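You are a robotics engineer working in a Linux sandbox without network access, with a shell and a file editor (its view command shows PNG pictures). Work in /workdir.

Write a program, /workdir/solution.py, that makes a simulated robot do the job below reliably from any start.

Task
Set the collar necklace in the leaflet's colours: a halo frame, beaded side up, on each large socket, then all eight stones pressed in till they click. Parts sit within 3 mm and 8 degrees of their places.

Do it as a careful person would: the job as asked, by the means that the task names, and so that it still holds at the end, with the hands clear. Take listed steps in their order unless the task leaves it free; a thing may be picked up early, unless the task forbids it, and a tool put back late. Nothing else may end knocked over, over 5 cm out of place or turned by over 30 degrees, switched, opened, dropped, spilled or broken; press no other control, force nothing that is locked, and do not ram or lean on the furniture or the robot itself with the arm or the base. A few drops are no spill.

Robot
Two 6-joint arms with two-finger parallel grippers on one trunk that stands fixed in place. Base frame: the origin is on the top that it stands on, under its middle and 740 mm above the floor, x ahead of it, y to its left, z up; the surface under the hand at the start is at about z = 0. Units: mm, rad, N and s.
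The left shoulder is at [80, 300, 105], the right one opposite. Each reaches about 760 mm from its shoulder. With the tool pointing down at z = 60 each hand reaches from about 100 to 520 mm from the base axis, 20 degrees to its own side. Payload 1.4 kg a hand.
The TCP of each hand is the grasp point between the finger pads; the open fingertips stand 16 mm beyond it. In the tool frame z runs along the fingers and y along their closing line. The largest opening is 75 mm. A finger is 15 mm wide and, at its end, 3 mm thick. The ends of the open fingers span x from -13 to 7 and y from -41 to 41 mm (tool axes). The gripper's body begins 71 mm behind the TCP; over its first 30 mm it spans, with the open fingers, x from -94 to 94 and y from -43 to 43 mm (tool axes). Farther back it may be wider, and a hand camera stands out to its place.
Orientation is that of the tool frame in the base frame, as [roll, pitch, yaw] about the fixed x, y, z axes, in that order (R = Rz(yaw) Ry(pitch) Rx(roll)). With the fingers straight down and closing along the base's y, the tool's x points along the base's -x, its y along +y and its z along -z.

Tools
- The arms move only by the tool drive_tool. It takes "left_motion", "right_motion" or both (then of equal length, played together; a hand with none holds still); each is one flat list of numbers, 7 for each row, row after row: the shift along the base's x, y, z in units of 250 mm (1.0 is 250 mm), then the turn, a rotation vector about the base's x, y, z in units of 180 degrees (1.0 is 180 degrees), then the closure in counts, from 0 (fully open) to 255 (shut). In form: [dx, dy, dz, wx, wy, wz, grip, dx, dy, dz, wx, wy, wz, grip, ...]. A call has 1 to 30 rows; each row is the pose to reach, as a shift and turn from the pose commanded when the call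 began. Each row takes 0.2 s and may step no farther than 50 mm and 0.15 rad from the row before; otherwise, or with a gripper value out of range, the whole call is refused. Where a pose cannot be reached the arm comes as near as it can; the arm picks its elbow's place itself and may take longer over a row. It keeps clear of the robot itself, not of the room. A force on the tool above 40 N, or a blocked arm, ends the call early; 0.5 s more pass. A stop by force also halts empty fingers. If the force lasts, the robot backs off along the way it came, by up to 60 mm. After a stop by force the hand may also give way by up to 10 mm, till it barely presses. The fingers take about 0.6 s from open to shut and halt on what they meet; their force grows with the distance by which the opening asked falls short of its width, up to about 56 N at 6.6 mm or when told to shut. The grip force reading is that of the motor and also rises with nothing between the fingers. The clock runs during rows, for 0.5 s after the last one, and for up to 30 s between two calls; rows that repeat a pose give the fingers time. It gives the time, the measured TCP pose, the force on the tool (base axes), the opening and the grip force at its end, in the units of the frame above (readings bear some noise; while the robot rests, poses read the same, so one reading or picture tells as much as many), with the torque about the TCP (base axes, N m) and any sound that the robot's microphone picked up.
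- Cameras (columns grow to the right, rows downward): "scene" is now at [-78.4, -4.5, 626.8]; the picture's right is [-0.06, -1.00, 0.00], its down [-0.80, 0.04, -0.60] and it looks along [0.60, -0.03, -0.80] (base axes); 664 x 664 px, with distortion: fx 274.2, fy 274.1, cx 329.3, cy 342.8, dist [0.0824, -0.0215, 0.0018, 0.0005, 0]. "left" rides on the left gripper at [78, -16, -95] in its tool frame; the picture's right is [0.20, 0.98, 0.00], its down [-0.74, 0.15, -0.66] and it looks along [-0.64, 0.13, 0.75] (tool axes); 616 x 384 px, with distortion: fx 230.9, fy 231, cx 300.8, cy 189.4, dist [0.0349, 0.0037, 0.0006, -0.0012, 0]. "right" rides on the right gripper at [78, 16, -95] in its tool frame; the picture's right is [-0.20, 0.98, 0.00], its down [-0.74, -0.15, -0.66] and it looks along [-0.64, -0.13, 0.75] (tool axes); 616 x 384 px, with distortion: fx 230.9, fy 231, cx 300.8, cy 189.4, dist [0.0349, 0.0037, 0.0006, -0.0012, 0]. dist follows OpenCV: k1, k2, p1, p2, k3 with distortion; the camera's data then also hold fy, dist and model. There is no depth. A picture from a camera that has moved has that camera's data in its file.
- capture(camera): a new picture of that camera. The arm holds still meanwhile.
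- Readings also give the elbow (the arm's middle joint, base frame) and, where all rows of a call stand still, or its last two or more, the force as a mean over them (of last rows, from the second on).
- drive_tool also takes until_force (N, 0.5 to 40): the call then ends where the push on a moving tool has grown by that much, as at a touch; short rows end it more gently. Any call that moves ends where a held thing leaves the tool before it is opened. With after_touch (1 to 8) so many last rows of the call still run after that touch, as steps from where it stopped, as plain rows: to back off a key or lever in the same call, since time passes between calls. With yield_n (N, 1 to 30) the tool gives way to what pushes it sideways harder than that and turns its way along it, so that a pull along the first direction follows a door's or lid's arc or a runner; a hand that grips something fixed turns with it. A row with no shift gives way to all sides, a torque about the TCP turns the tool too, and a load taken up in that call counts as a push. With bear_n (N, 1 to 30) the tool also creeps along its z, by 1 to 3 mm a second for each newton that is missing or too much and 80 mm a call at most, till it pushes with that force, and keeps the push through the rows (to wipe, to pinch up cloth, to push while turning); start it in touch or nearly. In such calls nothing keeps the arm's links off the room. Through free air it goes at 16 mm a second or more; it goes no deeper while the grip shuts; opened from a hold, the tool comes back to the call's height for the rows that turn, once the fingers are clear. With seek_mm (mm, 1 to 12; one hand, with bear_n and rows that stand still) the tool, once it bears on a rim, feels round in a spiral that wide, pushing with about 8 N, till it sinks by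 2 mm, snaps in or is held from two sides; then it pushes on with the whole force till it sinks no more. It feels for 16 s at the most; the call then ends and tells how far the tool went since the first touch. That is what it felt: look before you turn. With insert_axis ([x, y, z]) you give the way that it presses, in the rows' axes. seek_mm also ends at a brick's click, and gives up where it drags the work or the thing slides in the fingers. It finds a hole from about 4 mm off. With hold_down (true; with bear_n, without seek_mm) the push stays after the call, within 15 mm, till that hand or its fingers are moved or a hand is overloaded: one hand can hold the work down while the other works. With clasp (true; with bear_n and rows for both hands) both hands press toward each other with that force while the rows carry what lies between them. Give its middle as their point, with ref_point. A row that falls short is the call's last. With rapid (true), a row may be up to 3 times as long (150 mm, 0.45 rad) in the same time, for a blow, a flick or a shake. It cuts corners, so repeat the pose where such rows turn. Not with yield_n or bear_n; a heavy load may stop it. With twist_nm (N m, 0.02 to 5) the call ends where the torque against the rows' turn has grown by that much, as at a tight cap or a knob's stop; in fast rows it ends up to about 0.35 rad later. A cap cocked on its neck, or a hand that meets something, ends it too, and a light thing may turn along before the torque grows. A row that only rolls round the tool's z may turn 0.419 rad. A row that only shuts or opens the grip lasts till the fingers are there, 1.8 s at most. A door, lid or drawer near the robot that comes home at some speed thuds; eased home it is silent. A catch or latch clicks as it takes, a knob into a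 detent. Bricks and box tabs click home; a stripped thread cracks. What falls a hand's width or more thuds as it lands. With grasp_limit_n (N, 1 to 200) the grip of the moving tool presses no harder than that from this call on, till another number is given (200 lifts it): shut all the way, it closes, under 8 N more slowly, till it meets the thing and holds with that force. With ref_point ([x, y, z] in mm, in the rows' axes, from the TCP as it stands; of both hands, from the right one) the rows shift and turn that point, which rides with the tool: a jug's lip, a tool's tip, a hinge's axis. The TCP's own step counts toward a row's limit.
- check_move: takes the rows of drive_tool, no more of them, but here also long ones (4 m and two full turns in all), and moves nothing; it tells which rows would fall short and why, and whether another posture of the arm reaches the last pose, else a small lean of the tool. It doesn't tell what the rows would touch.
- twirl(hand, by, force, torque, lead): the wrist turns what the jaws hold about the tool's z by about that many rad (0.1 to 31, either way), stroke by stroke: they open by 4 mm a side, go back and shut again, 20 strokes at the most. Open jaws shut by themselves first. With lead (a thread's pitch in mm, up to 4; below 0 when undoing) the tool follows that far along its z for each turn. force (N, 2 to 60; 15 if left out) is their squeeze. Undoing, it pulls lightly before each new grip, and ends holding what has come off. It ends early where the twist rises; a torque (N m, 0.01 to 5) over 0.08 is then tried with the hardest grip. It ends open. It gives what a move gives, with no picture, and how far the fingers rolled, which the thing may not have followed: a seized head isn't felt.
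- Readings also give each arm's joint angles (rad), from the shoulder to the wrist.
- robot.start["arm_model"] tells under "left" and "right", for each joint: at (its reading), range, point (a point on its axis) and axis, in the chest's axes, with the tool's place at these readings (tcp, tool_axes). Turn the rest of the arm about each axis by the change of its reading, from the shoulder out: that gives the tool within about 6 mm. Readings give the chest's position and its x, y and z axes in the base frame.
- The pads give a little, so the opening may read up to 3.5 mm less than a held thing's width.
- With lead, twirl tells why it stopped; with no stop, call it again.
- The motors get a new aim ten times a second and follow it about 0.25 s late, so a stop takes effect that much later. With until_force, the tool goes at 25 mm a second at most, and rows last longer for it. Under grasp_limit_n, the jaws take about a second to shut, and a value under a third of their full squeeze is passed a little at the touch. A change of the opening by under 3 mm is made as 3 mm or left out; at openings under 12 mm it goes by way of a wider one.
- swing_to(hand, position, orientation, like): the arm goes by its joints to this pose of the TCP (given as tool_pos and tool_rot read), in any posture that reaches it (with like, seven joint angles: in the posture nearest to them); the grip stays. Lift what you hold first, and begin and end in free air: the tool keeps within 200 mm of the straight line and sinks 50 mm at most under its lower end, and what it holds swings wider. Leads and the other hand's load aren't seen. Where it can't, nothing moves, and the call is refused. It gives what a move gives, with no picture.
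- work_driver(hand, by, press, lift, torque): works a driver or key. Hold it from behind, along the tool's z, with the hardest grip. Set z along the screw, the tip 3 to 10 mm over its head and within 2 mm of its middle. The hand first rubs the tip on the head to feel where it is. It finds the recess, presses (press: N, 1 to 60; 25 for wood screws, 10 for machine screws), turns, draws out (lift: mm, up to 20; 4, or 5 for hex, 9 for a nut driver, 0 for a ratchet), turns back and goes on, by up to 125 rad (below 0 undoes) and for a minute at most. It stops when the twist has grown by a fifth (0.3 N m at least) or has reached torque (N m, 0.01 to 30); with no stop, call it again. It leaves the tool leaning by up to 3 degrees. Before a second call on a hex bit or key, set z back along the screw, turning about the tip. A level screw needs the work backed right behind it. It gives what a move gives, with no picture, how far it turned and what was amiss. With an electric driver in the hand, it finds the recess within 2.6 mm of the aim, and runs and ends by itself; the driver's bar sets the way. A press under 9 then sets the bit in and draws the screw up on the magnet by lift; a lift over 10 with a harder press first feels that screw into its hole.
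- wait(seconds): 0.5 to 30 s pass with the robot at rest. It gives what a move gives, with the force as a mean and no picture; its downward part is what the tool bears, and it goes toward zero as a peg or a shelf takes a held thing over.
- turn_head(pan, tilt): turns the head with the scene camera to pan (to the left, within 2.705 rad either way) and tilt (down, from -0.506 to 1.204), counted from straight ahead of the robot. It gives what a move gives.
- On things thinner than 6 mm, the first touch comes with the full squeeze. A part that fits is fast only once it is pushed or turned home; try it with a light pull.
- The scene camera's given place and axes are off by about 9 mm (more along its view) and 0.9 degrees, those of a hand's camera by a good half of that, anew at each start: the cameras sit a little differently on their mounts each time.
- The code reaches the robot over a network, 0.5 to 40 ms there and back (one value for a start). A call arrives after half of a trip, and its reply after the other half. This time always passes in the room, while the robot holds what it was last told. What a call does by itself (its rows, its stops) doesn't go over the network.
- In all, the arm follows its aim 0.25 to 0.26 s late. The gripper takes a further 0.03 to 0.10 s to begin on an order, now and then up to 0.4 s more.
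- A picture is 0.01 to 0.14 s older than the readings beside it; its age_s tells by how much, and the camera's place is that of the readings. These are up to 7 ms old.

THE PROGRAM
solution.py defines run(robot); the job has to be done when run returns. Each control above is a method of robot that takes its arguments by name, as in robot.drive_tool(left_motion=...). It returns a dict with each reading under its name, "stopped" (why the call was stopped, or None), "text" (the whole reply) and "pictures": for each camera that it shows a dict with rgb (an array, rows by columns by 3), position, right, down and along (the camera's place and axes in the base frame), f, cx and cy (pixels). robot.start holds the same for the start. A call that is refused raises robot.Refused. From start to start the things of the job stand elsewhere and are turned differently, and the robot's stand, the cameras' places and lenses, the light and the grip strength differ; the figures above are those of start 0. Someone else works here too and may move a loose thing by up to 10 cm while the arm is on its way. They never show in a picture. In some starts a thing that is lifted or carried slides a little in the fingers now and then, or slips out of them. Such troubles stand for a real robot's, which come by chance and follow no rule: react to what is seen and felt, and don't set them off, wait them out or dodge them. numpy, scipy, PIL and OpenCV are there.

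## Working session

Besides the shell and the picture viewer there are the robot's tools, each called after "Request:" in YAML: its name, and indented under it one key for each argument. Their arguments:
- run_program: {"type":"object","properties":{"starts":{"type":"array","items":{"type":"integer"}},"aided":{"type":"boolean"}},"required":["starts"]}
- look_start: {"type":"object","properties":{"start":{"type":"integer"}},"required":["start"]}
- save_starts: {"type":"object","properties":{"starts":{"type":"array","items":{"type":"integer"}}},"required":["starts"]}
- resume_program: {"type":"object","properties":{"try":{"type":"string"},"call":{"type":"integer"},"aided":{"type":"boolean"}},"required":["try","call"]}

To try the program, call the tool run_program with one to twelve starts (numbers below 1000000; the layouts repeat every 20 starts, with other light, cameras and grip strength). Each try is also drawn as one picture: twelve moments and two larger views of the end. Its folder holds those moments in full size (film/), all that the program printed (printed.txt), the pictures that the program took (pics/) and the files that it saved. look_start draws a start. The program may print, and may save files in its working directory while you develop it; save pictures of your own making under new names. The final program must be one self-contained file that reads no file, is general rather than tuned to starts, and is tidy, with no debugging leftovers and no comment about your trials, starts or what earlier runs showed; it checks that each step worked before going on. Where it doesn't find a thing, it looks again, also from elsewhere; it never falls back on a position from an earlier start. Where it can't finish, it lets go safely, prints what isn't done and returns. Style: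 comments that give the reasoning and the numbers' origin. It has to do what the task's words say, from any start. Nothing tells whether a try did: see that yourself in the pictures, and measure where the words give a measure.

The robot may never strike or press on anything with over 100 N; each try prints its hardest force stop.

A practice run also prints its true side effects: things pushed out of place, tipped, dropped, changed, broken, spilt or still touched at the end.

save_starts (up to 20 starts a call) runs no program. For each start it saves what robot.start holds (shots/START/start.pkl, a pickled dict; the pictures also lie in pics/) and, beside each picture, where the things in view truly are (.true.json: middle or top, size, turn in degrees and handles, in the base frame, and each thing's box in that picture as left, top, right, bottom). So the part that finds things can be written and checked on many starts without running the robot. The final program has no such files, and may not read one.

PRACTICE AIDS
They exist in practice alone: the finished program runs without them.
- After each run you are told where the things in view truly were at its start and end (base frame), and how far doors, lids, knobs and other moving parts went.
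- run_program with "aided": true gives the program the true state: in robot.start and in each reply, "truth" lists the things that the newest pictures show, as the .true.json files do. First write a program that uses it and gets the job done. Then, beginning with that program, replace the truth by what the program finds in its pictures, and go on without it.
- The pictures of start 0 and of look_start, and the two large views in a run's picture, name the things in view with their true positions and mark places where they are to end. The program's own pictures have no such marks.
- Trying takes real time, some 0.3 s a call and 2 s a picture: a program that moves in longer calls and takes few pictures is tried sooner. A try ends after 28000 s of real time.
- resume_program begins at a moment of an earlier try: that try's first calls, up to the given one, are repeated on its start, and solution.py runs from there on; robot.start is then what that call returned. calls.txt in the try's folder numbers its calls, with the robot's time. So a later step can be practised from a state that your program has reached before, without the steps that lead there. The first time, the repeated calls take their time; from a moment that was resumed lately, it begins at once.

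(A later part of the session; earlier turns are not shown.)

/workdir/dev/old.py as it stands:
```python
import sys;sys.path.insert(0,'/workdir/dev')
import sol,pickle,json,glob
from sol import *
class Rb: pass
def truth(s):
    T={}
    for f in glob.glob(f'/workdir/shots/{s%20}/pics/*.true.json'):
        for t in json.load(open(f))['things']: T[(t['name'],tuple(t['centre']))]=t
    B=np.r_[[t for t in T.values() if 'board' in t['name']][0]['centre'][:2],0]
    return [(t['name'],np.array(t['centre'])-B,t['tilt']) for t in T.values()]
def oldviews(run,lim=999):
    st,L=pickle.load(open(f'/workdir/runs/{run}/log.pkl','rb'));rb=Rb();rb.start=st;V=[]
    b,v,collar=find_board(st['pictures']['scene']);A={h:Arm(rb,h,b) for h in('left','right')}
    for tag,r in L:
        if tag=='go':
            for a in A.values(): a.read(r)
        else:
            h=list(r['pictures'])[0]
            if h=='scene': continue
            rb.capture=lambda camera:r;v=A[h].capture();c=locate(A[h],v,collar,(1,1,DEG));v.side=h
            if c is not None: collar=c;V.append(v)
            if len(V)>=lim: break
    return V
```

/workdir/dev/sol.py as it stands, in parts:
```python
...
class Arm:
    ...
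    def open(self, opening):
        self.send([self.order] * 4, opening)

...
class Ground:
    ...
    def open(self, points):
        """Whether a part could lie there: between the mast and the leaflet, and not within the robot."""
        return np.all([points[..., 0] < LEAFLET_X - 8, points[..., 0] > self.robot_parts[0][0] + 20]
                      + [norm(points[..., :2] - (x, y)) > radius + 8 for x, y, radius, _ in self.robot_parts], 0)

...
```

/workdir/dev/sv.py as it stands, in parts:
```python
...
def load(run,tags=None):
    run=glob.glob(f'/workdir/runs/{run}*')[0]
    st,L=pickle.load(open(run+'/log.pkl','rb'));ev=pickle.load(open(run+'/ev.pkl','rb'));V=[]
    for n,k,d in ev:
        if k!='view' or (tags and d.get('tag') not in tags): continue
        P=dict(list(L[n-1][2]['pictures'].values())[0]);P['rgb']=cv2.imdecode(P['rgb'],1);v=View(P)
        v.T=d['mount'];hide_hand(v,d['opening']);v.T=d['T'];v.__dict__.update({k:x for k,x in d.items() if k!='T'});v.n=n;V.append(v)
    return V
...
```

```bash
cd /workdir && python3 dev/brief.py 016; cat dev/sv.py dev/pic.py
```

```text
## 016_start10

77 whiteM [-29.22 -52.53 17.47] 66.27 -> None g3.50(right,126,30) h[-4.08 0.39 12.42] SET [-100. 90. 8.] 3.82 -36.32 11.32
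115 gold frame [-36.25 191.17 17.61] 1.91 -> 0 g0.59(left,-45,0) h[0.51 0.32 13.82] SL153[-1.47, -0.18] f153[1.79 -3.03 -0.17] SL159[2.56, -0.33] f159[-1.17 1.82 -2.57]
163 black frame [19.98 191.06 17.94] 0.58 -> 1 g0.85(left,-60,0) h[1.08 -0.07 14.2] SL187[0.32, -0.7] f193[-0.18 -0.29 1.24] f216[0.53 -0.25 1.29] f233[-1.25 2.32 -2.41] f242[1.65 -1.93 1.29] !!243 the black frame doesn't go down over socket 2 SET [-70. 110. 8.] 1.78 0.00 0.00 SL248[-0.83, -0.52]
261 black frame [-68.86 108.53 10.98] 1.71 -> 1 g0.90(left,-45,0) h[-1.57 -0.59 14.39] SL286[0.8, 0.19] f291[-0.46 0.02 -1.8] f304[-0.77 0.48 -3.19]
308 gold frame [20.28 134.97 17.65] 2.02 -> 2 g1.41(left,305,0) h[-1.76 -0.3 14.18] SL335[1.09, -0.03] f335[-0.76 -0.81 -3.3]
339 black frame [20.14 -134.87 17.67] 0.95 -> 3 g0.92(right,60,0) h[-1.19 -0.04 14.05] SL357[0.92, 0.1] SL360[-0.84, 0.21] SL364[0.59, 0.24] f364[-1.09 -0.95 -3.52]
368 gold frame [20.09 -191.14 17.79] 1.18 -> 4 g0.69(right,58,0) h[-1.48 -0.1 13.99] f392[-0.12 -0.36 -3.42]
402 tealL [-60.18 70.77 16.9] 0.00 -> 0 g0.80(right,15,0) h[-1.55 -0.46 13.53] s450[0.21 -0.11 -2.79] t469[-0.12 -0.75 0.18] SNAP18
480 pinkL [8.19 -0.12 15.92] 2.91 -> 1 g0.58(right,15,0) h[-1.61 -0.3 13.71] s504[0.42 -0.6 -4.34] t516[-0.69 0.45 0.18] SNAP18
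527 purpleL [83.38 44.18 16.9] 0.00 -> 2 g0.89(right,30,0) h[-3.32 -0.5 13.62] SL547[0.61, -0.22] s563[-0.76 -0.77 -3.01] !!571 the purple large stone isn't where it was
598 overturnedL [-1.98 10.41 12.72] 162.04 -> None g26.99(left,-75,-36) h[4.1 -0.27 16.51] SET [-60. 90. 8.] 24.82 126.48 90.48 !!633 the overturned large stone isn't where it was
666 overturnedL [-67.69 86.21 12.84] 173.20 -> None g28.76(left,30,-42) h[2.76 -0.09 16.54] SL684[-0.59, 0.06] SET [-60. 80. 8.] 26.19 131.17 95.17 SL687[2.03, -0.36]
706 purpleL [-60.08 80.08 18.6] 91.23 -> 2 g9.34(left,30,-42) h[2.21 -0.59 13.09] SET [-60. 90. 8.] 5.56 49.00 13.00 SL723[-1.22, 0.59]
736 purpleL [-57.82 92.11 16.9] 0.00 -> 2 g0.91(right,-15,0) h[-1.06 -0.36 14.22] s776[-0.05 -0.49 -2.59] t790[1.42 0.56 -0.44] SNAP18
801 pinkL [-112.1 32.8 16.9] 0.00 -> 3 g0.99(right,0,0) h[-0.87 0.08 14.16] SL825[-0.19, 0.53] s838[-0.45 -0.13 -2.95] t852[-0.12 -0.07 -0.26] SNAP18
863 tealL [127.43 42.98 15.76] 4.15 -> 4 g0.95(right,120,0) h[-0.63 -0.63 13.85] SL901[0.14, -0.59] s901[-1.21 -0.98 -2.32] t913[0.65 -0.14 -0.37] SNAP18
925 whiteM [-133.35 237.33 16.78] 26.38 -> 5 g2.08(left,0,10) h[-1.83 0.65 13.71] SET [-70. 100. 8.] 1.53 -16.84 0.00 SL953[-0.24, -0.66]
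967 whiteM [-71.49 99.86 16.75] 0.00 -> 5 g1.03(right,-45,0) h[-1.38 -0.34 13.85] s994[0.51 0.01 -3.17] t1007[0.47 1.22 -0.11] SNAP18
1018 redM [-58.96 -217.04 16.75] 0.00 -> 6 g1.47(right,45,0) h[1.21 0.06 14.14] s1047[-0.13 -0.44 -2.05] t1059[0.39 -0.03 -0.07] SNAP18
1069 whiteM [-100.55 88.72 16.75] 0.00 -> 7 g0.74(right,4,0) h[-1.08 -0.15 14.] s1103[0.66 -0.09 -3.47] t1115[-0.45 -0.28 -0.31] SNAP18
## 016_start16

76 overturnedM [-107.44 34.66 11.45] 174.97 -> None g29.12(right,-75,42) !!92 the right hand was stopped: stopped in row 4 (right hand): the force on the tool passed its limit at 43 N (the readings are from after the stop); the commanded pose is now the measured one
101 overturnedM [-62.36 120.73 11.45] 176.29 -> None g29.08(right,0,-42) h[1.39 -0.39 16.85] SL128[0.99, 0.29] SET [10. -10. 8.] 24.36 135.32 93.32 SL132[0.82, -0.3] !!148 the right hand was stopped: stopped in row 4 (right hand): the force on the tool passed its limit at 43 N (the readings are from after the stop); the commanded pose is now the measured one SET [10. -10. 8.] 24.60 135.32 93.32
205 overturnedM [-107.3 34.88 11.23] 176.67 -> None g29.08(right,-45,-42) h[8.4 0.33 16.67] SL236[0.61, 0.14] SET [-60. -100. 8.] 28.16 132.80 107.80 SL240[0.26, 0.71]
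262 overturnedM [19.83 -7.6 11.15] 165.08 -> None g30.61(right,-60,42) !!289 the right hand was stopped: stopped in row 5 (right hand): the force on the tool passed its limit at 41 N (the readings are from after the stop); the commanded pose is now the measured one !!298 the overturned mini stone isn't where it was
402 overturnedM [18.95 -7.33 10.58] 171.43 -> None g29.26(left,60,42) !!424 the left hand was stopped: stopped in row 7 (left hand): the arm was blocked (hand on something outside); the commanded pose is now the measured one
433 overturnedM [19.25 -8.37 12.44] 153.19 -> None g24.05(right,-60,42) !!464 the right hand stays 7.6 mm off its aim
475 overturnedM [23.67 -7.87 12.08] 151.11 -> None g25.68(left,-90,-36) !!479 the overturned mini stone isn't where it was
517 overturnedM [23.92 -7.23 10.73] 163.57 -> None g28.26(left,60,42) !!546 the left hand was stopped: stopped in row 8 (left hand): the arm was blocked (hand on something outside); the commanded pose is now the measured one
555 overturnedM [23.86 -7.77 11.55] 168.76 -> None g28.64(left,61,42) !!577 the left hand was stopped: stopped in row 8 (left hand): the arm was blocked (hand on something outside); the commanded pose is now the measured one
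## 016_start18

84 tealL [-60.65 33.34 18.71] 24.76 -> None g1.02(right,15,0) h[0.79 0.16 14.18] SET [-70. -90. 8.] 0.81 24.81 0.00
132 overturnedM [84.51 48.42 11.31] 178.34 -> None g29.14(right,32,-42) h[1.04 -0.16 16.22] SL154[-0.76, -0.13] SET [-100. -80. 8.] 25.19 135.93 93.93 SL157[-0.52, 0.17] !!166 the right hand was stopped: stopped in row 5 (right hand): the force on the tool passed its limit at 41 N (the readings are from after the stop); the commanded pose is now the measured one SET [-110. -90. 8.] 25.25 135.93 93.93
313 overturnedM [-117.83 -84.43 11.07] 167.46 -> None g28.59(right,-12,30) h[-2.43 -0.16 17.1] SET [-10. -160. 8.] 26.23 -137.93 95.93
352 overturnedM [-49.42 282.32 3.32] 171.27 -> None g30.94(left,24,-30) !!384 the left hand stays 2.2 mm off its aim
401 overturnedM [-49.39 282.82 3.54] 173.92 -> None g29.97(left,-60,-42) !!409 the overturned mini stone isn't where it was
434 overturnedM [-49.45 283.36 3.55] 171.19 -> None g30.38(left,-45,-36) h[0.24 0.33 17.56] SET [-120. 60. 8.] 25.57 136.88 94.88 SL462[1.39, -0.11] !!484 the left hand was stopped: stopped in row 4 (left hand): the force on the tool passed its limit at 41 N (the readings are from after the stop); the commanded pose is now the measured one SET [-110. 80. 8.] 27.85 136.88 100.88
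501 gold frame [-36.36 191.8 18.54] 2.93 -> 0 g0.50(left,289,0) h[-0.38 -0.08 14.38] f527[-0.8 -0.11 -2.07]
531 gold frame [19.7 135.18 17.79] 3.93 -> 1 g0.78(left,-30,0) h[-0.99 0.34 14.8] SL554[-0.13, 0.52] f563[0.73 -1.27 -0.52] f574[0.01 1.13 -3.35]
578 gold frame [20.22 -191.38 18.05] 1.77 -> 4 g1.42(right,105,0) h[-2.98 0.21 14.96] SL602[1.13, -0.29] SL605[-1.17, 0.32] f615[0.81 0.39 -1.89] SL620[1.03, -0.47] f620[-0.23 -0.43 -3.41]
630 tealL [60.07 -44.62 16.39] 22.80 -> 0 g1.27(right,120,0) !!647 the teal large stone isn't where it was
663 tealL [59.99 -44.43 16.54] 24.45 -> 0 g1.58(right,120,0) !!672 the teal large stone isn't where it was
700 tealL [59.92 -44.53 16.67] 26.28 -> 0 g1.39(right,120,0) h[-1.12 -0.12 13.74] SET [-60. 100. 8.] 3.48 -26.17 0.00
734 tealL [-60.46 100. 12.58] 174.90 -> 0 g29.03(right,-45,42) !!753 the right hand was stopped: stopped in row 5 (right hand): the force on the tool passed its limit at 43 N (the readings are from after the stop); the commanded pose is now the measured one
761 tealL [-60.56 99.93 12.46] 174.55 -> 0 g29.48(right,-45,42) !!779 the right hand was stopped: stopped in row 7 (right hand): the force on the tool passed its limit at 41 N (the readings are from after the stop); the commanded pose is now the measured one
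787 tealL [-60.8 100.13 16.9] 0.00 -> 0 g0.96(left,-75,0) h[-0.44 -0.37 13.58] SL811[1.73, 0.07] SL817[-1.37, 0.48] s827[0.01 0.49 -3.15] t841[-0.05 -0.47 0.66] SNAP18
852 pinkL [117.89 2.92 16.41] 2.67 -> 1 g1.40(right,135,0) h[-1.8 -0.08 13.91] s904[-0.24 -0.09 -2.44] t918[0.65 1.23 0.24] SNAP18
929 tealL [-70.57 -91.58 16.24] 1.00 -> 4 g0.45(right,30,0) h[-2.41 -0.06 13.86] SL951[1.14, 0.16] SL960[-0.2, -0.97] s960[0.59 -0.65 -3.93] t972[0.17 0.29 -0.09] SNAP18
982 whiteM [-105. 83.01 14.95] 99.19 -> 5 g13.05(left,20,36) h[-3.56 -0.19 13.69] SET [-100. 80. 8.] 7.59 -63.03 21.03 SL1020[-1.37, 0.02]
1058 whiteM [-97.63 85.14 15.98] 31.00 -> 5 g2.73(left,-75,0) h[0.46 0.67 12.74] SET [-110. 80. 8.] 2.48 30.28 0.00
1102 whiteM [-111.48 82.19 15.65] 31.38 -> 5 g1.30(left,307,0) h[0.7 0.03 13.21] SET [-110. 80. 8.] 2.48 31.58 0.00 SL1122[0.89, 0.09]
1141 overturnedM [-109.88 78.73 12.19] 175.84 -> None g30.00(right,-30,36) h[-4.4 -0.36 18.67] SET [-70. -90. 8.] 26.13 -139.55 97.55 SL1180[-1.85, -0.66] !!1193 the overturned mini stone isn't where it was
## 016_start4

68 pinkL [-98.33 -30.26 16.9] 0.00 -> None g0.28(right,30,0) h[-1.18 0.15 13.87] SL92[-0.53, 0.14] SET [10. 0. 8.] 0.33 0.25 0.00
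108 pinkL [4.95 69.82 16.9] 0.00 -> None g0.34(right,30,0) h[-0.19 0.32 13.5] SET [-70. 90. 8.] 0.80 0.35 0.00
142 gold frame [-36.26 191.11 17.99] 2.64 -> 0 g0.64(left,-45,0) h[-0.81 0.35 13.86] f168[-0.37 0.22 -2.64]
172 black frame [20.19 191.11 17.62] 1.95 -> 1 g0.93(left,-60,0) h[-0.33 -0.19 14.82] SL186[0.79, -0.32] SL189[-0.35, 0.75] f201[-0.8 0.5 -3.92]
205 gold frame [19.85 134.9 17.98] 3.45 -> 2 g1.04(left,-45,0) h[-1.84 0.24 14.38] SL236[1.19, 0.16] f236[-1.38 0.14 -3.25]
240 black frame [20.17 -135.03 17.63] 1.61 -> 3 g0.72(right,60,0) h[-0.95 0.14 14.9] SL256[-0.4, -0.83] SL259[-0.01, 0.52] f265[0.27 -0.26 -4.15]
269 gold frame [20.07 -191.24 17.81] 1.17 -> 4 g0.54(right,60,0) h[-1.31 0.16 14.41] f294[0.07 0.31 -3.28]
306 tealL [-138.12 258.36 11.99] 46.56 -> 0 g9.25(left,-75,-10) h[-1.41 0.04 13.81] SET [-110. 170. 8.] 3.05 35.87 0.00
334 tealL [-110.87 171.87 16.89] 23.47 -> 0 g0.88(left,296,0) h[0.54 0.02 13.64] SET [-110. 80. 8.] 1.45 23.64 0.00 SL360[-0.6, 0.36]
373 tealL [-110.93 79.6 16.9] 0.00 -> 0 g0.46(left,-60,0) h[-0.59 -0.54 13.85] s414[-0.48 0.4 -1.76] t432[0.69 -1.26 0.26] SNAP18
442 pinkL [-70.92 88.51 16.9] 0.00 -> 1 g0.57(left,-60,0) h[0.67 0.22 13.42] SL468[0.55, 0.35] SL475[-0.55, -0.18] s487[-0.25 0.53 -2.62] t505[-0.15 0.57 0.15] SNAP18
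516 purpleL [98.08 -193.22 16.9] 0.00 -> 2 g0.51(right,75,0) h[-1.01 0.22 14.23] SL530[-1.5, 0.17] SL536[-0.69, -0.5] s541[-0.29 -0.73 -3.82] t554[1.46 0.75 0.5] SNAP18
565 pinkL [10.45 -1.11 16.9] 0.00 -> 3 g0.03(right,30,0) h[0.13 0.51 13.64] SL585[0.14, -0.52] s597[-0.75 -0.39 -2.54] t610[0.19 -0.12 0.07] SNAP18
621 tealL [21.5 -73.34 16.51] 21.56 -> 4 g0.93(right,69,0) h[0.55 -0.01 13.71] SET [10. 0. 8.] 0.57 21.26 0.00 SL647[-0.9, -0.49]
661 tealL [9.62 -0.38 15.82] 1.12 -> 4 g0.08(right,30,0) h[-2.3 0.08 13.75] SL681[0.61, -0.43] s692[0.87 -0.67 -4.47] t706[0.56 -0.03 0.13] SNAP18
716 whiteM [111.48 103.15 16.75] 0.00 -> 5 g1.07(right,-75,0) h[-2.57 -0.13 13.88] s742[1.31 0.19 -4.38] t760[0.54 0.86 0.2] SNAP18
771 redM [-114.04 -108.15 16.75] 0.00 -> 6 g0.84(right,30,0) h[-1.02 0.5 13.95] s797[-0.29 0.57 -3.41] t815[0.77 0.63 0.14] SNAP18
826 whiteM [-105.1 34.84 16.75] 0.00 -> 7 g0.40(right,15,0) h[0.11 -0.01 14.09] s853[-0.07 0. -2.38] t866[0.51 -0.08 -0.06] SNAP12
# survey data loader
import sys;sys.path.insert(0,'/workdir/dev')
import sol,pickle,json,glob
from sol import *
from old import truth
def load(run,tags=None):
    run=glob.glob(f'/workdir/runs/{run}*')[0]
    st,L=pickle.load(open(run+'/log.pkl','rb'));ev=pickle.load(open(run+'/ev.pkl','rb'));V=[]
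    for n,k,d in ev:
        if k!='view' or (tags and d.get('tag') not in tags): continue
        P=dict(list(L[n-1][2]['pictures'].values())[0]);P['rgb']=cv2.imdecode(P['rgb'],1);v=View(P)
        v.T=d['mount'];hide_hand(v,d['opening']);v.T=d['T'];v.__dict__.update({k:x for k,x in d.items() if k!='T'});v.n=n;V.append(v)
    return V
def crop(v,c,half=16,size=150,draw=None):
    # virtual pinhole view centred on c, upright
    z=unit(c-v.eye);x=unit(np.cross(z,UP));y=np.cross(z,x);g=np.linspace(-half,half,size)
    P=c+g[None,:,None]*x+g[:,None,None]*y
    im=np.clip(v.sample(v.project(P),how=cv2.INTER_CUBIC),0,255).astype(np.uint8)[...,::-1].copy()
    for pts,col in draw or []:
        d=pts-v.eye;q=v.eye+d*(norm(c-v.eye)/(d@z))[:,None]-c
        for a,b in zip(q@x,q@y): cv2.circle(im,(int(round((a+half)/2/half*(size-1)*8)),int(round((b+half)/2/half*(size-1)*8))),4,col,-1,cv2.LINE_AA,3)
    return im
def sheet(ims,n,out='/tmp/a.png'):
    ims=list(ims)
    while len(ims)%n: ims.append(ims[0]*0)
    cv2.imwrite(out,np.vstack([np.hstack(ims[i:i+n]) for i in range(0,len(ims),n)]))
def text(im,s,y=11): cv2.putText(im,s,(2,y),0,.4,(0,255,255),1);return im
def show(patch,part,size=200,half=17):
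    k=size/2/half;g=((np.arange(size)/k-half+patch.HALF)/patch.PITCH).astype(np.float32);X,Y=np.meshgrid(g,g)
    im=np.clip(cv2.remap(patch.rgb,X,Y,cv2.INTER_LINEAR),0,255).astype(np.uint8)[...,::-1].copy()
    if part is not None:
        p,n,w=patch.outline(part.shape,part.colour not in(None,'white','black','gold'),part.centre[None],part.axis[None],28)
        for r,col in enumerate([(0,255,255),(0,0,255),(0,255,0),(255,255,0)]):
            for q in p[0,r][w[0,r]>1e-4]: cv2.circle(im,tuple(np.round((q+half)*k*8).astype(int).tolist()),5,col,-1,cv2.LINE_AA,3)
    return im
def shape_of(n): return FRAME if 'frame' in n else MINI if 'mini' in n else LARGE
def near(V,c,n=4,lim=200): return sorted([v for v in V if v.placed and norm(v.eye-c)<lim and v.sees(c+np.array([[0,0,0],[8,0,0],[-8,0,0],[0,8,0],[0,-8,0]])).all()],key=lambda v:norm(v.eye-c))[:n]
def scene(run):
    run=glob.glob(f'/workdir/runs/{run}*')[0];st,L=pickle.load(open(run+'/log.pkl','rb'))
    P=dict([r['pictures']['scene'] for n,k,r in L if n=='capture' and k['camera']=='scene'][0]);P['rgb']=cv2.imdecode(P['rgb'],1)
    b,v,c=find_board(P);v.placed=True
    class R: start=st
    B=Bench(R);return B,v
def survey(r,s):
    V=load(f'{r}_start{s}',['survey']);B,sv=scene(f'{r}_start{s}')
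    run=glob.glob(f'/workdir/runs/{r}_start{s}*')[0];st,L=pickle.load(open(run+'/log.pkl','rb'));first=True
    for i,(n,k,rep) in enumerate(L):
        if n=='drive_tool':
            for a in B.arms: a.read(rep)
        elif first:
            first=False
            for a in B.arms: a.hide(sv,5)
        for v in V:
            if v.n==i+1:
                for a in B.arms: a.hide(v,2 if a.side==v.side else 5)
    B.collar=V[-1].collar
    if s==135: V=[v for v in V if v.n<49]
    T=truth(s)+[('white mini',np.array(p),0) for k,p in ((17,(24,-47,14)),(18,(84,48,14))) if k==s%20]
    return B,V,sv,[t for t in T if 'board' not in t[0] and 'coll' not in t[0] and 'leaf' not in t[0]]
SURV=[('011',s) for s in (130,135,136,137,139)]+[('009',s) for s in (110,115,116,117,118,119)]
def held_of(v):
    h=dict(v.held);h['shape']={s.name:s for s in(FRAME,LARGE,MINI)}[h['shape']];return Part(**h)
def own(v):
    w=copy(v);w.T=v.mount;return w
# pic.py run mode idx...   mode: full | tip ; index = number of calls done (nearest capture at or before)
import sys,pickle,cv2,numpy as np,glob
run=glob.glob(f'/workdir/runs/{sys.argv[1]}*')[0];st,L=pickle.load(open(run+'/log.pkl','rb'));mode=sys.argv[2];o=[]
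for a in sys.argv[3:]:
    i=int(a)
    while i>0 and L[i-1][0]!='capture': i-=1
    h,P=list(L[i-1][2]['pictures'].items())[0];im=cv2.imdecode(P['rgb'],1)[...,::-1]
    if h!='scene': im=im[::-1,::-1]
    else: im=cv2.resize(im[200:584,24:640],(616,384))
    if mode=='tip': im=cv2.resize(im[140:290,240:390],(300,300),interpolation=cv2.INTER_CUBIC)
    im=np.ascontiguousarray(im);cv2.putText(im,f'{i} {h}',(3,14),0,.5,(0,255,255),1);o.append(im)
n=min(len(o),5 if mode=='tip' else 3 if len(o)>4 else 2)
while len(o)%n: o.append(o[0]*0)
cv2.imwrite('/tmp/a.png',np.vstack([np.hstack(o[i:i+n]) for i in range(0,len(o),n)]))
```

```bash
cd /workdir && grep -n -E "^\[(8[0-9]|9[0-3]|14[0-9]|28[0-9]|41[5-9]|42[0-4])\]" runs/016_start16/notes.txt | cut -c1-220; ls runs/016_start16 runs/016_start16/film; sed -n 1,5p runs/016_start16/calls.txt | cut -c1-300
```

```text
85:[80] sight [ 0.23  0.06 -0.  ] 0.75 0.46
86:[81] steer 1 [0.24 0.58 0.04]
87:[83] sight [-0.01  0.23  0.  ] 0.75 0.46
88:[92] !!  the right hand was stopped: stopped in row 4 (right hand): the force on the tool passed its limit at 43 N (the readings are from after the stop); the commanded pose is now the measured one
109:[148] !!  the right hand was stopped: stopped in row 4 (right hand): the force on the tool passed its limit at 43 N (the readings are from after the stop); the commanded pose is now the measured one
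110:[149] down [ 10. -10.   8.] 24.60 135.32 93.32
111:[149] travel right [ 8.49 -8.17 20.02] depth -13.32 0
195:[289] !!  the right hand was stopped: stopped in row 5 (right hand): the force on the tool passed its limit at 41 N (the readings are from after the stop); the commanded pose is now the measured one
329:[424] !!  the left hand was stopped: stopped in row 7 (left hand): the arm was blocked (hand on something outside); the commanded pose is now the measured one
runs/016_start16:
calls.txt
ev.pkl
film
film.png
log.pkl
notes.txt
pics
printed.txt
solution.py

runs/016_start16/film:
00_0s.png
01_31s.png
02_71s.png
03_141s.png
04_209s.png
05_289s.png
06_375s.png
07_524s.png
08_725s.png
09_895s.png
10_1057s.png
11_1176s.png
1 3.4 s drive_tool
2 6.9 s drive_tool
3 6.9 s capture
4 13.0 s drive_tool
5 13.0 s capture
```

```bash
cd /workdir && cat > dev/calls.py <<'E'
# calls.py RUN a b : readings of calls a..b
import sys,glob,pickle,numpy as np
np.set_printoptions(precision=1,suppress=True,linewidth=200)
run=glob.glob(f'/workdir/runs/{sys.argv[1]}*')[0];st,L=pickle.load(open(run+'/log.pkl','rb'))
for i in range(int(sys.argv[2]),int(sys.argv[3])+1):
    n,k,r=L[i-1]
    if n!='drive_tool': print(i,n,k);continue
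    s='left' if 'left_motion' in k else 'right';m=np.array(k[s+'_motion']).reshape(-1,7)
    print(i,s,len(m),m[-1,:3]*250,m[-1,3:6]*180,int(m[-1,6]),'pos',np.array(r[s+'_tool_pos']),'F',np.array(r[s+'_contact_force']),'q',np.degrees(r[s+'_joint angles'])[[0,1,3,4,5,6]],'w',r[s+'_grip_width'],r.get('heard') or '',(r['stopped'] or '')[:40])
E
python3 dev/calls.py 016_start16 82 93; python3 dev/calls.py 016_start16 142 149;python3 dev/calls.py 016_start16 415 425
```

```text
82 right 5 [ -0.6   0.3 -13.2] [ 0.1 -0.7  0.4] 180 pos [ 264.5 -122.9   30.6] F [-0.6 -1.9  7.5] q [  9.   11.5 133.6  43.6  48.4  81.2] w 22.9  
83 capture {'camera': 'right'}
84 right 2 [ 1.8 -0.3 -4.1] [-0.  -0.  -0.5] 180 pos [ 264.9 -123.1   30.5] F [-2.1 -2.  12.3] q [  8.9  11.5 133.6  43.5  48.4  81.2] w 22.9  
85 right 2 [-0.7  0.7 -2.6] [ 0.  -0.   0.2] 180 pos [ 264.6 -122.8   30.5] F [ 0.  -3.2 12.3] q [  9.   11.5 133.7  43.5  48.4  81.2] w 22.9  
86 right 2 [ 0.5 -0.9 -2.5] [ 0.1 -0.2  0. ] 180 pos [ 264.8 -122.9   30.5] F [-0.9 -2.3 15.6] q [  8.9  11.5 133.7  43.5  48.4  81.2] w 22.9  
87 right 2 [ 0.1 -0.1 -2.5] [ 0. -0. -0.] 180 pos [ 265.  -123.4   30.5] F [-1.5 -1.7 16.8] q [  8.8  11.5 133.7  43.5  48.3  81.2] w 22.9  
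88 right 2 [ 0.3 -0.3 -2.5] [ 0.1  0.  -0.1] 180 pos [ 265.4 -123.    31.4] F [-1.3 -4.4 19.4] q [  8.6  11.7 133.7  43.4  47.7  81.1] w 22.9  
89 right 4 [ 1.  -1.5 -2.5] [ 0.6 -0.1 -0.2] 180 pos [ 267.1 -123.5   34.3] F [-2.1 -3.5 24.2] q [  7.9  12.  133.7  43.6  46.1  80.7] w 23.0  
90 right 4 [-0.5 -0.1 -4. ] [ 1.   0.2 -0.5] 180 pos [ 268.  -123.8   35.5] F [-0.1 -6.4 27.3] q [  7.3  12.4 133.8  43.5  44.9  80.5] w 23.0  
91 right 4 [-0.9 -0.  -4.6] [ 0.8  0.3 -0.4] 180 pos [ 267.6 -124.1   35. ] F [-1.6 -8.4 32.8] q [  6.9  12.8 134.1  43.3  44.1  80.7] w 23.1  
92 right 4 [-1.1  0.9 -4.4] [ 0.5  0.7 -0.3] 180 pos [ 266.6 -124.2   41.6] F [-1.8 -0.6  2.9] q [  6.5  12.3 133.9  45.   43.   80.6] w 22.8  stopped in row 4 (right hand): the force
93 right 2 [0. 0. 0.] [0. 0. 0.] 180 pos [ 266.8 -124.2   41.6] F [-1.1 -1.8  4. ] q [  6.5  12.3 133.9  44.9  43.   80.6] w 22.8  
142 right 4 [ 0.7 -0.7 -2.7] [-0.4 -0.1  0.4] 255 pos [ 379.3 -153.    39. ] F [-0.9  1.2 18.6] q [ 48.5  35.9  97.5  65.6 132.2 -66.4] w 11.7  
143 right 4 [-1.7  0.  -4.7] [-0.1 -0.2  0.1] 255 pos [ 380.3 -151.7   39.9] F [ 0.5  3.5 21. ] q [ 48.8  35.9  97.7  65.4 133.1 -66.8] w 11.7  
144 right 4 [-1.5 -1.  -4.8] [-0.3 -0.2  0.5] 255 pos [ 380.3 -150.7   41.2] F [ 1.5  3.8 23.2] q [ 49.3  35.9  98.4  64.8 134.4 -67.5] w 11.7  
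145 right 5 [-1.8 -1.3 -5.6] [-0.6 -0.2  0.7] 255 pos [ 381.2 -148.3   44.1] F [ 0.3  4.6 27.5] q [ 50.   35.5  99.3  63.7 136.3 -67.7] w 11.7  
146 right 5 [-1.9 -2.4 -6.2] [-0.8 -1.1  0.9] 255 pos [ 381.2 -147.2   42.9] F [-1.2  5.8 30.5] q [ 50.5  35.  101.1  61.4 137.8 -68.2] w 11.7  
147 right 5 [-1.9 -2.2 -6.9] [-0.  -1.1  0.8] 255 pos [ 381.8 -144.8   45.7] F [-2.4  5.  35.3] q [ 51.2  34.3 102.5  59.5 139.6 -68.6] w 11.7  
148 right 6 [-2.5 -4.2 -7.9] [-0.6 -0.7  1.2] 255 pos [ 382.  -144.6   57. ] F [-1.2 -0.5  1.7] q [ 51.6  33.  103.1  60.3 141.7 -70.2] w 11.7  stopped in row 4 (right hand): the force
149 right 2 [0. 0. 0.] [0. 0. 0.] 255 pos [ 383.5 -142.8   55.3] F [-0.7 -1.8  2.4] q [ 51.7  33.  103.1  59.2 141.6 -70.1] w 11.7  
415 left 4 [-1.8  0.7 -4.3] [-0.4 -0.5  0. ] 180 pos [ 389.9 -158.5   40.1] F [ 5.6 -0.5  7.4] q [ 39.8  55.7  60.1  47.6  49.1 107.9] w 23.0  
416 left 4 [-1.6  0.6 -5. ] [-0.4 -0.5  0.1] 180 pos [ 389.7 -158.3   40.7] F [ 6.4 -1.   8.7] q [ 39.8  54.6  62.3  45.2  49.1 108.2] w 23.0  
417 left 4 [ -3.4   2.1 -21. ] [0.7 0.9 0.1] 180 pos [ 390.1 -158.2   40.8] F [-2.2  5.7 12.4] q [ 39.8  53.9  64.2  43.   48.7 108.9] w 23.1  
418 left 4 [ 0.3 -1.2 11. ] [-1.6 -1.5  0.2] 180 pos [ 390.6 -157.8   42.6] F [ 5.7  1.4 12.3] q [ 39.7  53.1  65.6  41.4  48.5 109.1] w 23.0  
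419 left 5 [ -1.5   3.7 -19.4] [0.1 1.6 0.2] 180 pos [ 391.9 -157.4   45. ] F [ 2.5  3.  16. ] q [ 39.3  52.7  67.1  39.2  46.9 110.2] w 23.1  
420 left 5 [-1.2  0.9 -6.7] [-1.   0.3  0.2] 180 pos [ 393.  -157.    46.7] F [ 1.6  4.7 17.9] q [ 39.   52.5  67.9  37.9  45.5 111. ] w 23.1  
421 left 6 [-3.4  0.3 -7.9] [-0.7  0.5  0. ] 180 pos [ 392.9 -156.    49.5] F [ 2.7  5.  20.5] q [ 38.7  51.5  70.4  34.7  44.3 111.7] w 23.1  
422 left 6 [ -3.7   0.9 -10.7] [-0.9  0.   0.1] 180 pos [ 394.1 -155.1   51.5] F [ 0.8  8.2 24.7] q [ 38.3  51.   72.1  32.1  42.7 112.8] w 23.1  
423 left 7 [-2.5 -0.6 -9.6] [-1.3 -0.1  0.1] 180 pos [ 395.  -153.9   54.4] F [-0.5 10.5 29.3] q [ 37.9  50.8  73.7  29.5  40.7 113.9] w 23.3  
424 left 7 [ -1.5  -0.8 -12.4] [-1.1 -0.5  0.3] 180 pos [ 396.2 -149.7   63.8] F [-2.6  2.8  3. ] q [ 37.1  49.7  75.3  28.   37.7 116.5] w 23.1  stopped in row 7 (left hand): the arm wa
425 left 2 [0. 0. 0.] [0. 0. 0.] 180 pos [ 396.4 -149.7   63.9] F [-2.6  3.7  3.3] q [ 37.1  49.7  75.3  28.   37.7 116.5] w 23.1  
```

View /workdir/runs/016_start16/film.png

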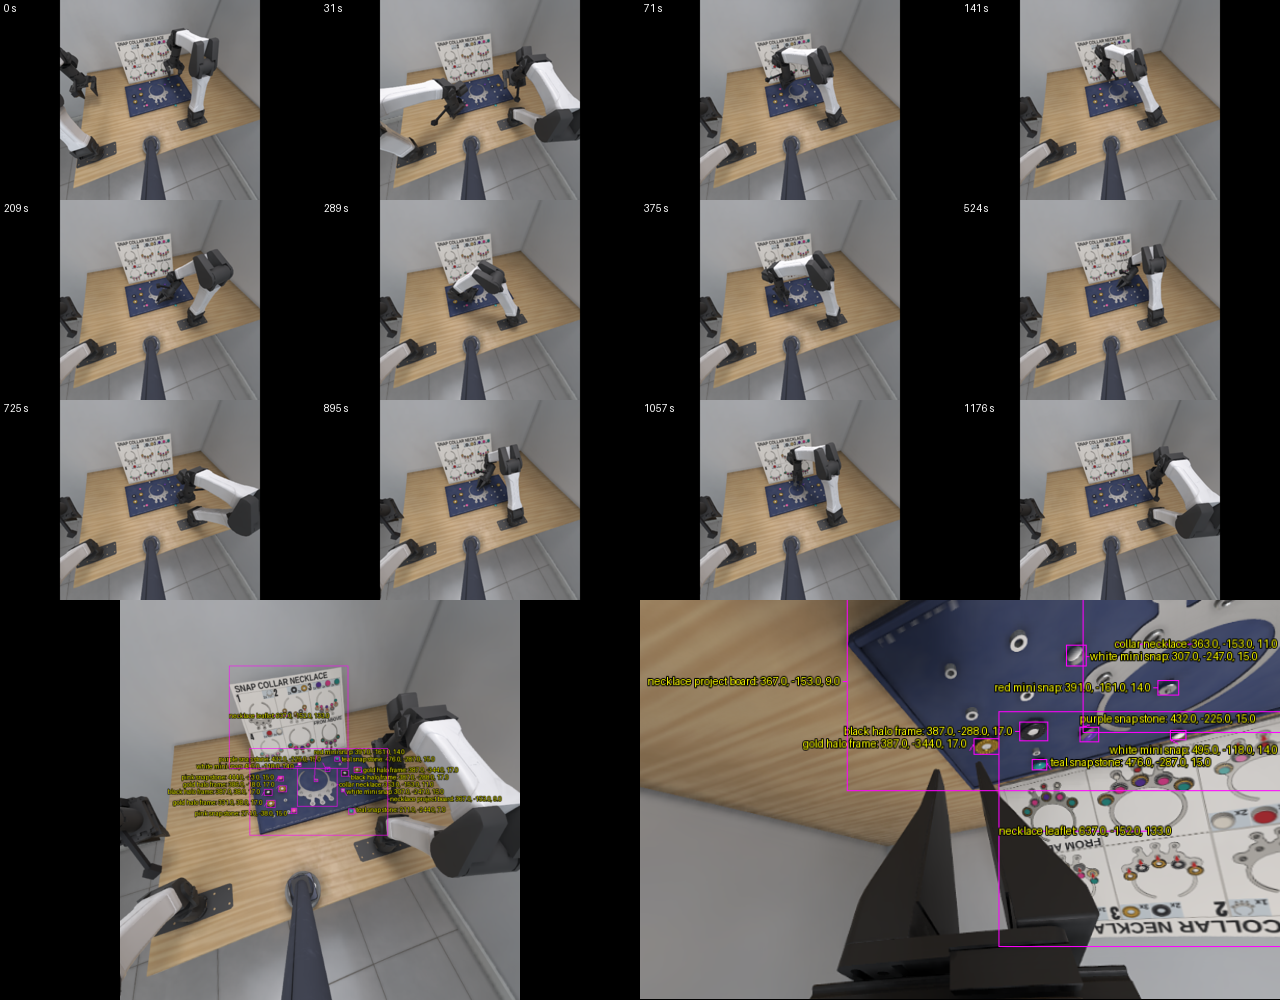

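```bash
cd /workdir && python3 -c "
import cv2,numpy as np,glob
f=sorted(glob.glob('runs/016_start16/film/*'));print(cv2.imread(f[1]).shape)
def c(p,x,y,h=90):
    return cv2.resize(cv2.imread(p)[y-h:y+h,x-h:x+h],(480,480),interpolation=cv2.INTER_CUBIC)
a=[c(f[1],230,340),c(f[1],470,270),c(f[4],360,310),c(f[5],260,290),c(f[0],90,250),c(f[0],400,200)]
a=[np.clip((x/255.)**.6*255,0,255).astype(np.uint8) for x in a]
cv2.imwrite('/tmp/a.png',np.vstack([np.hstack(a[:3]),np.hstack(a[3:])]))"
```

```text
(400, 640, 3)
```

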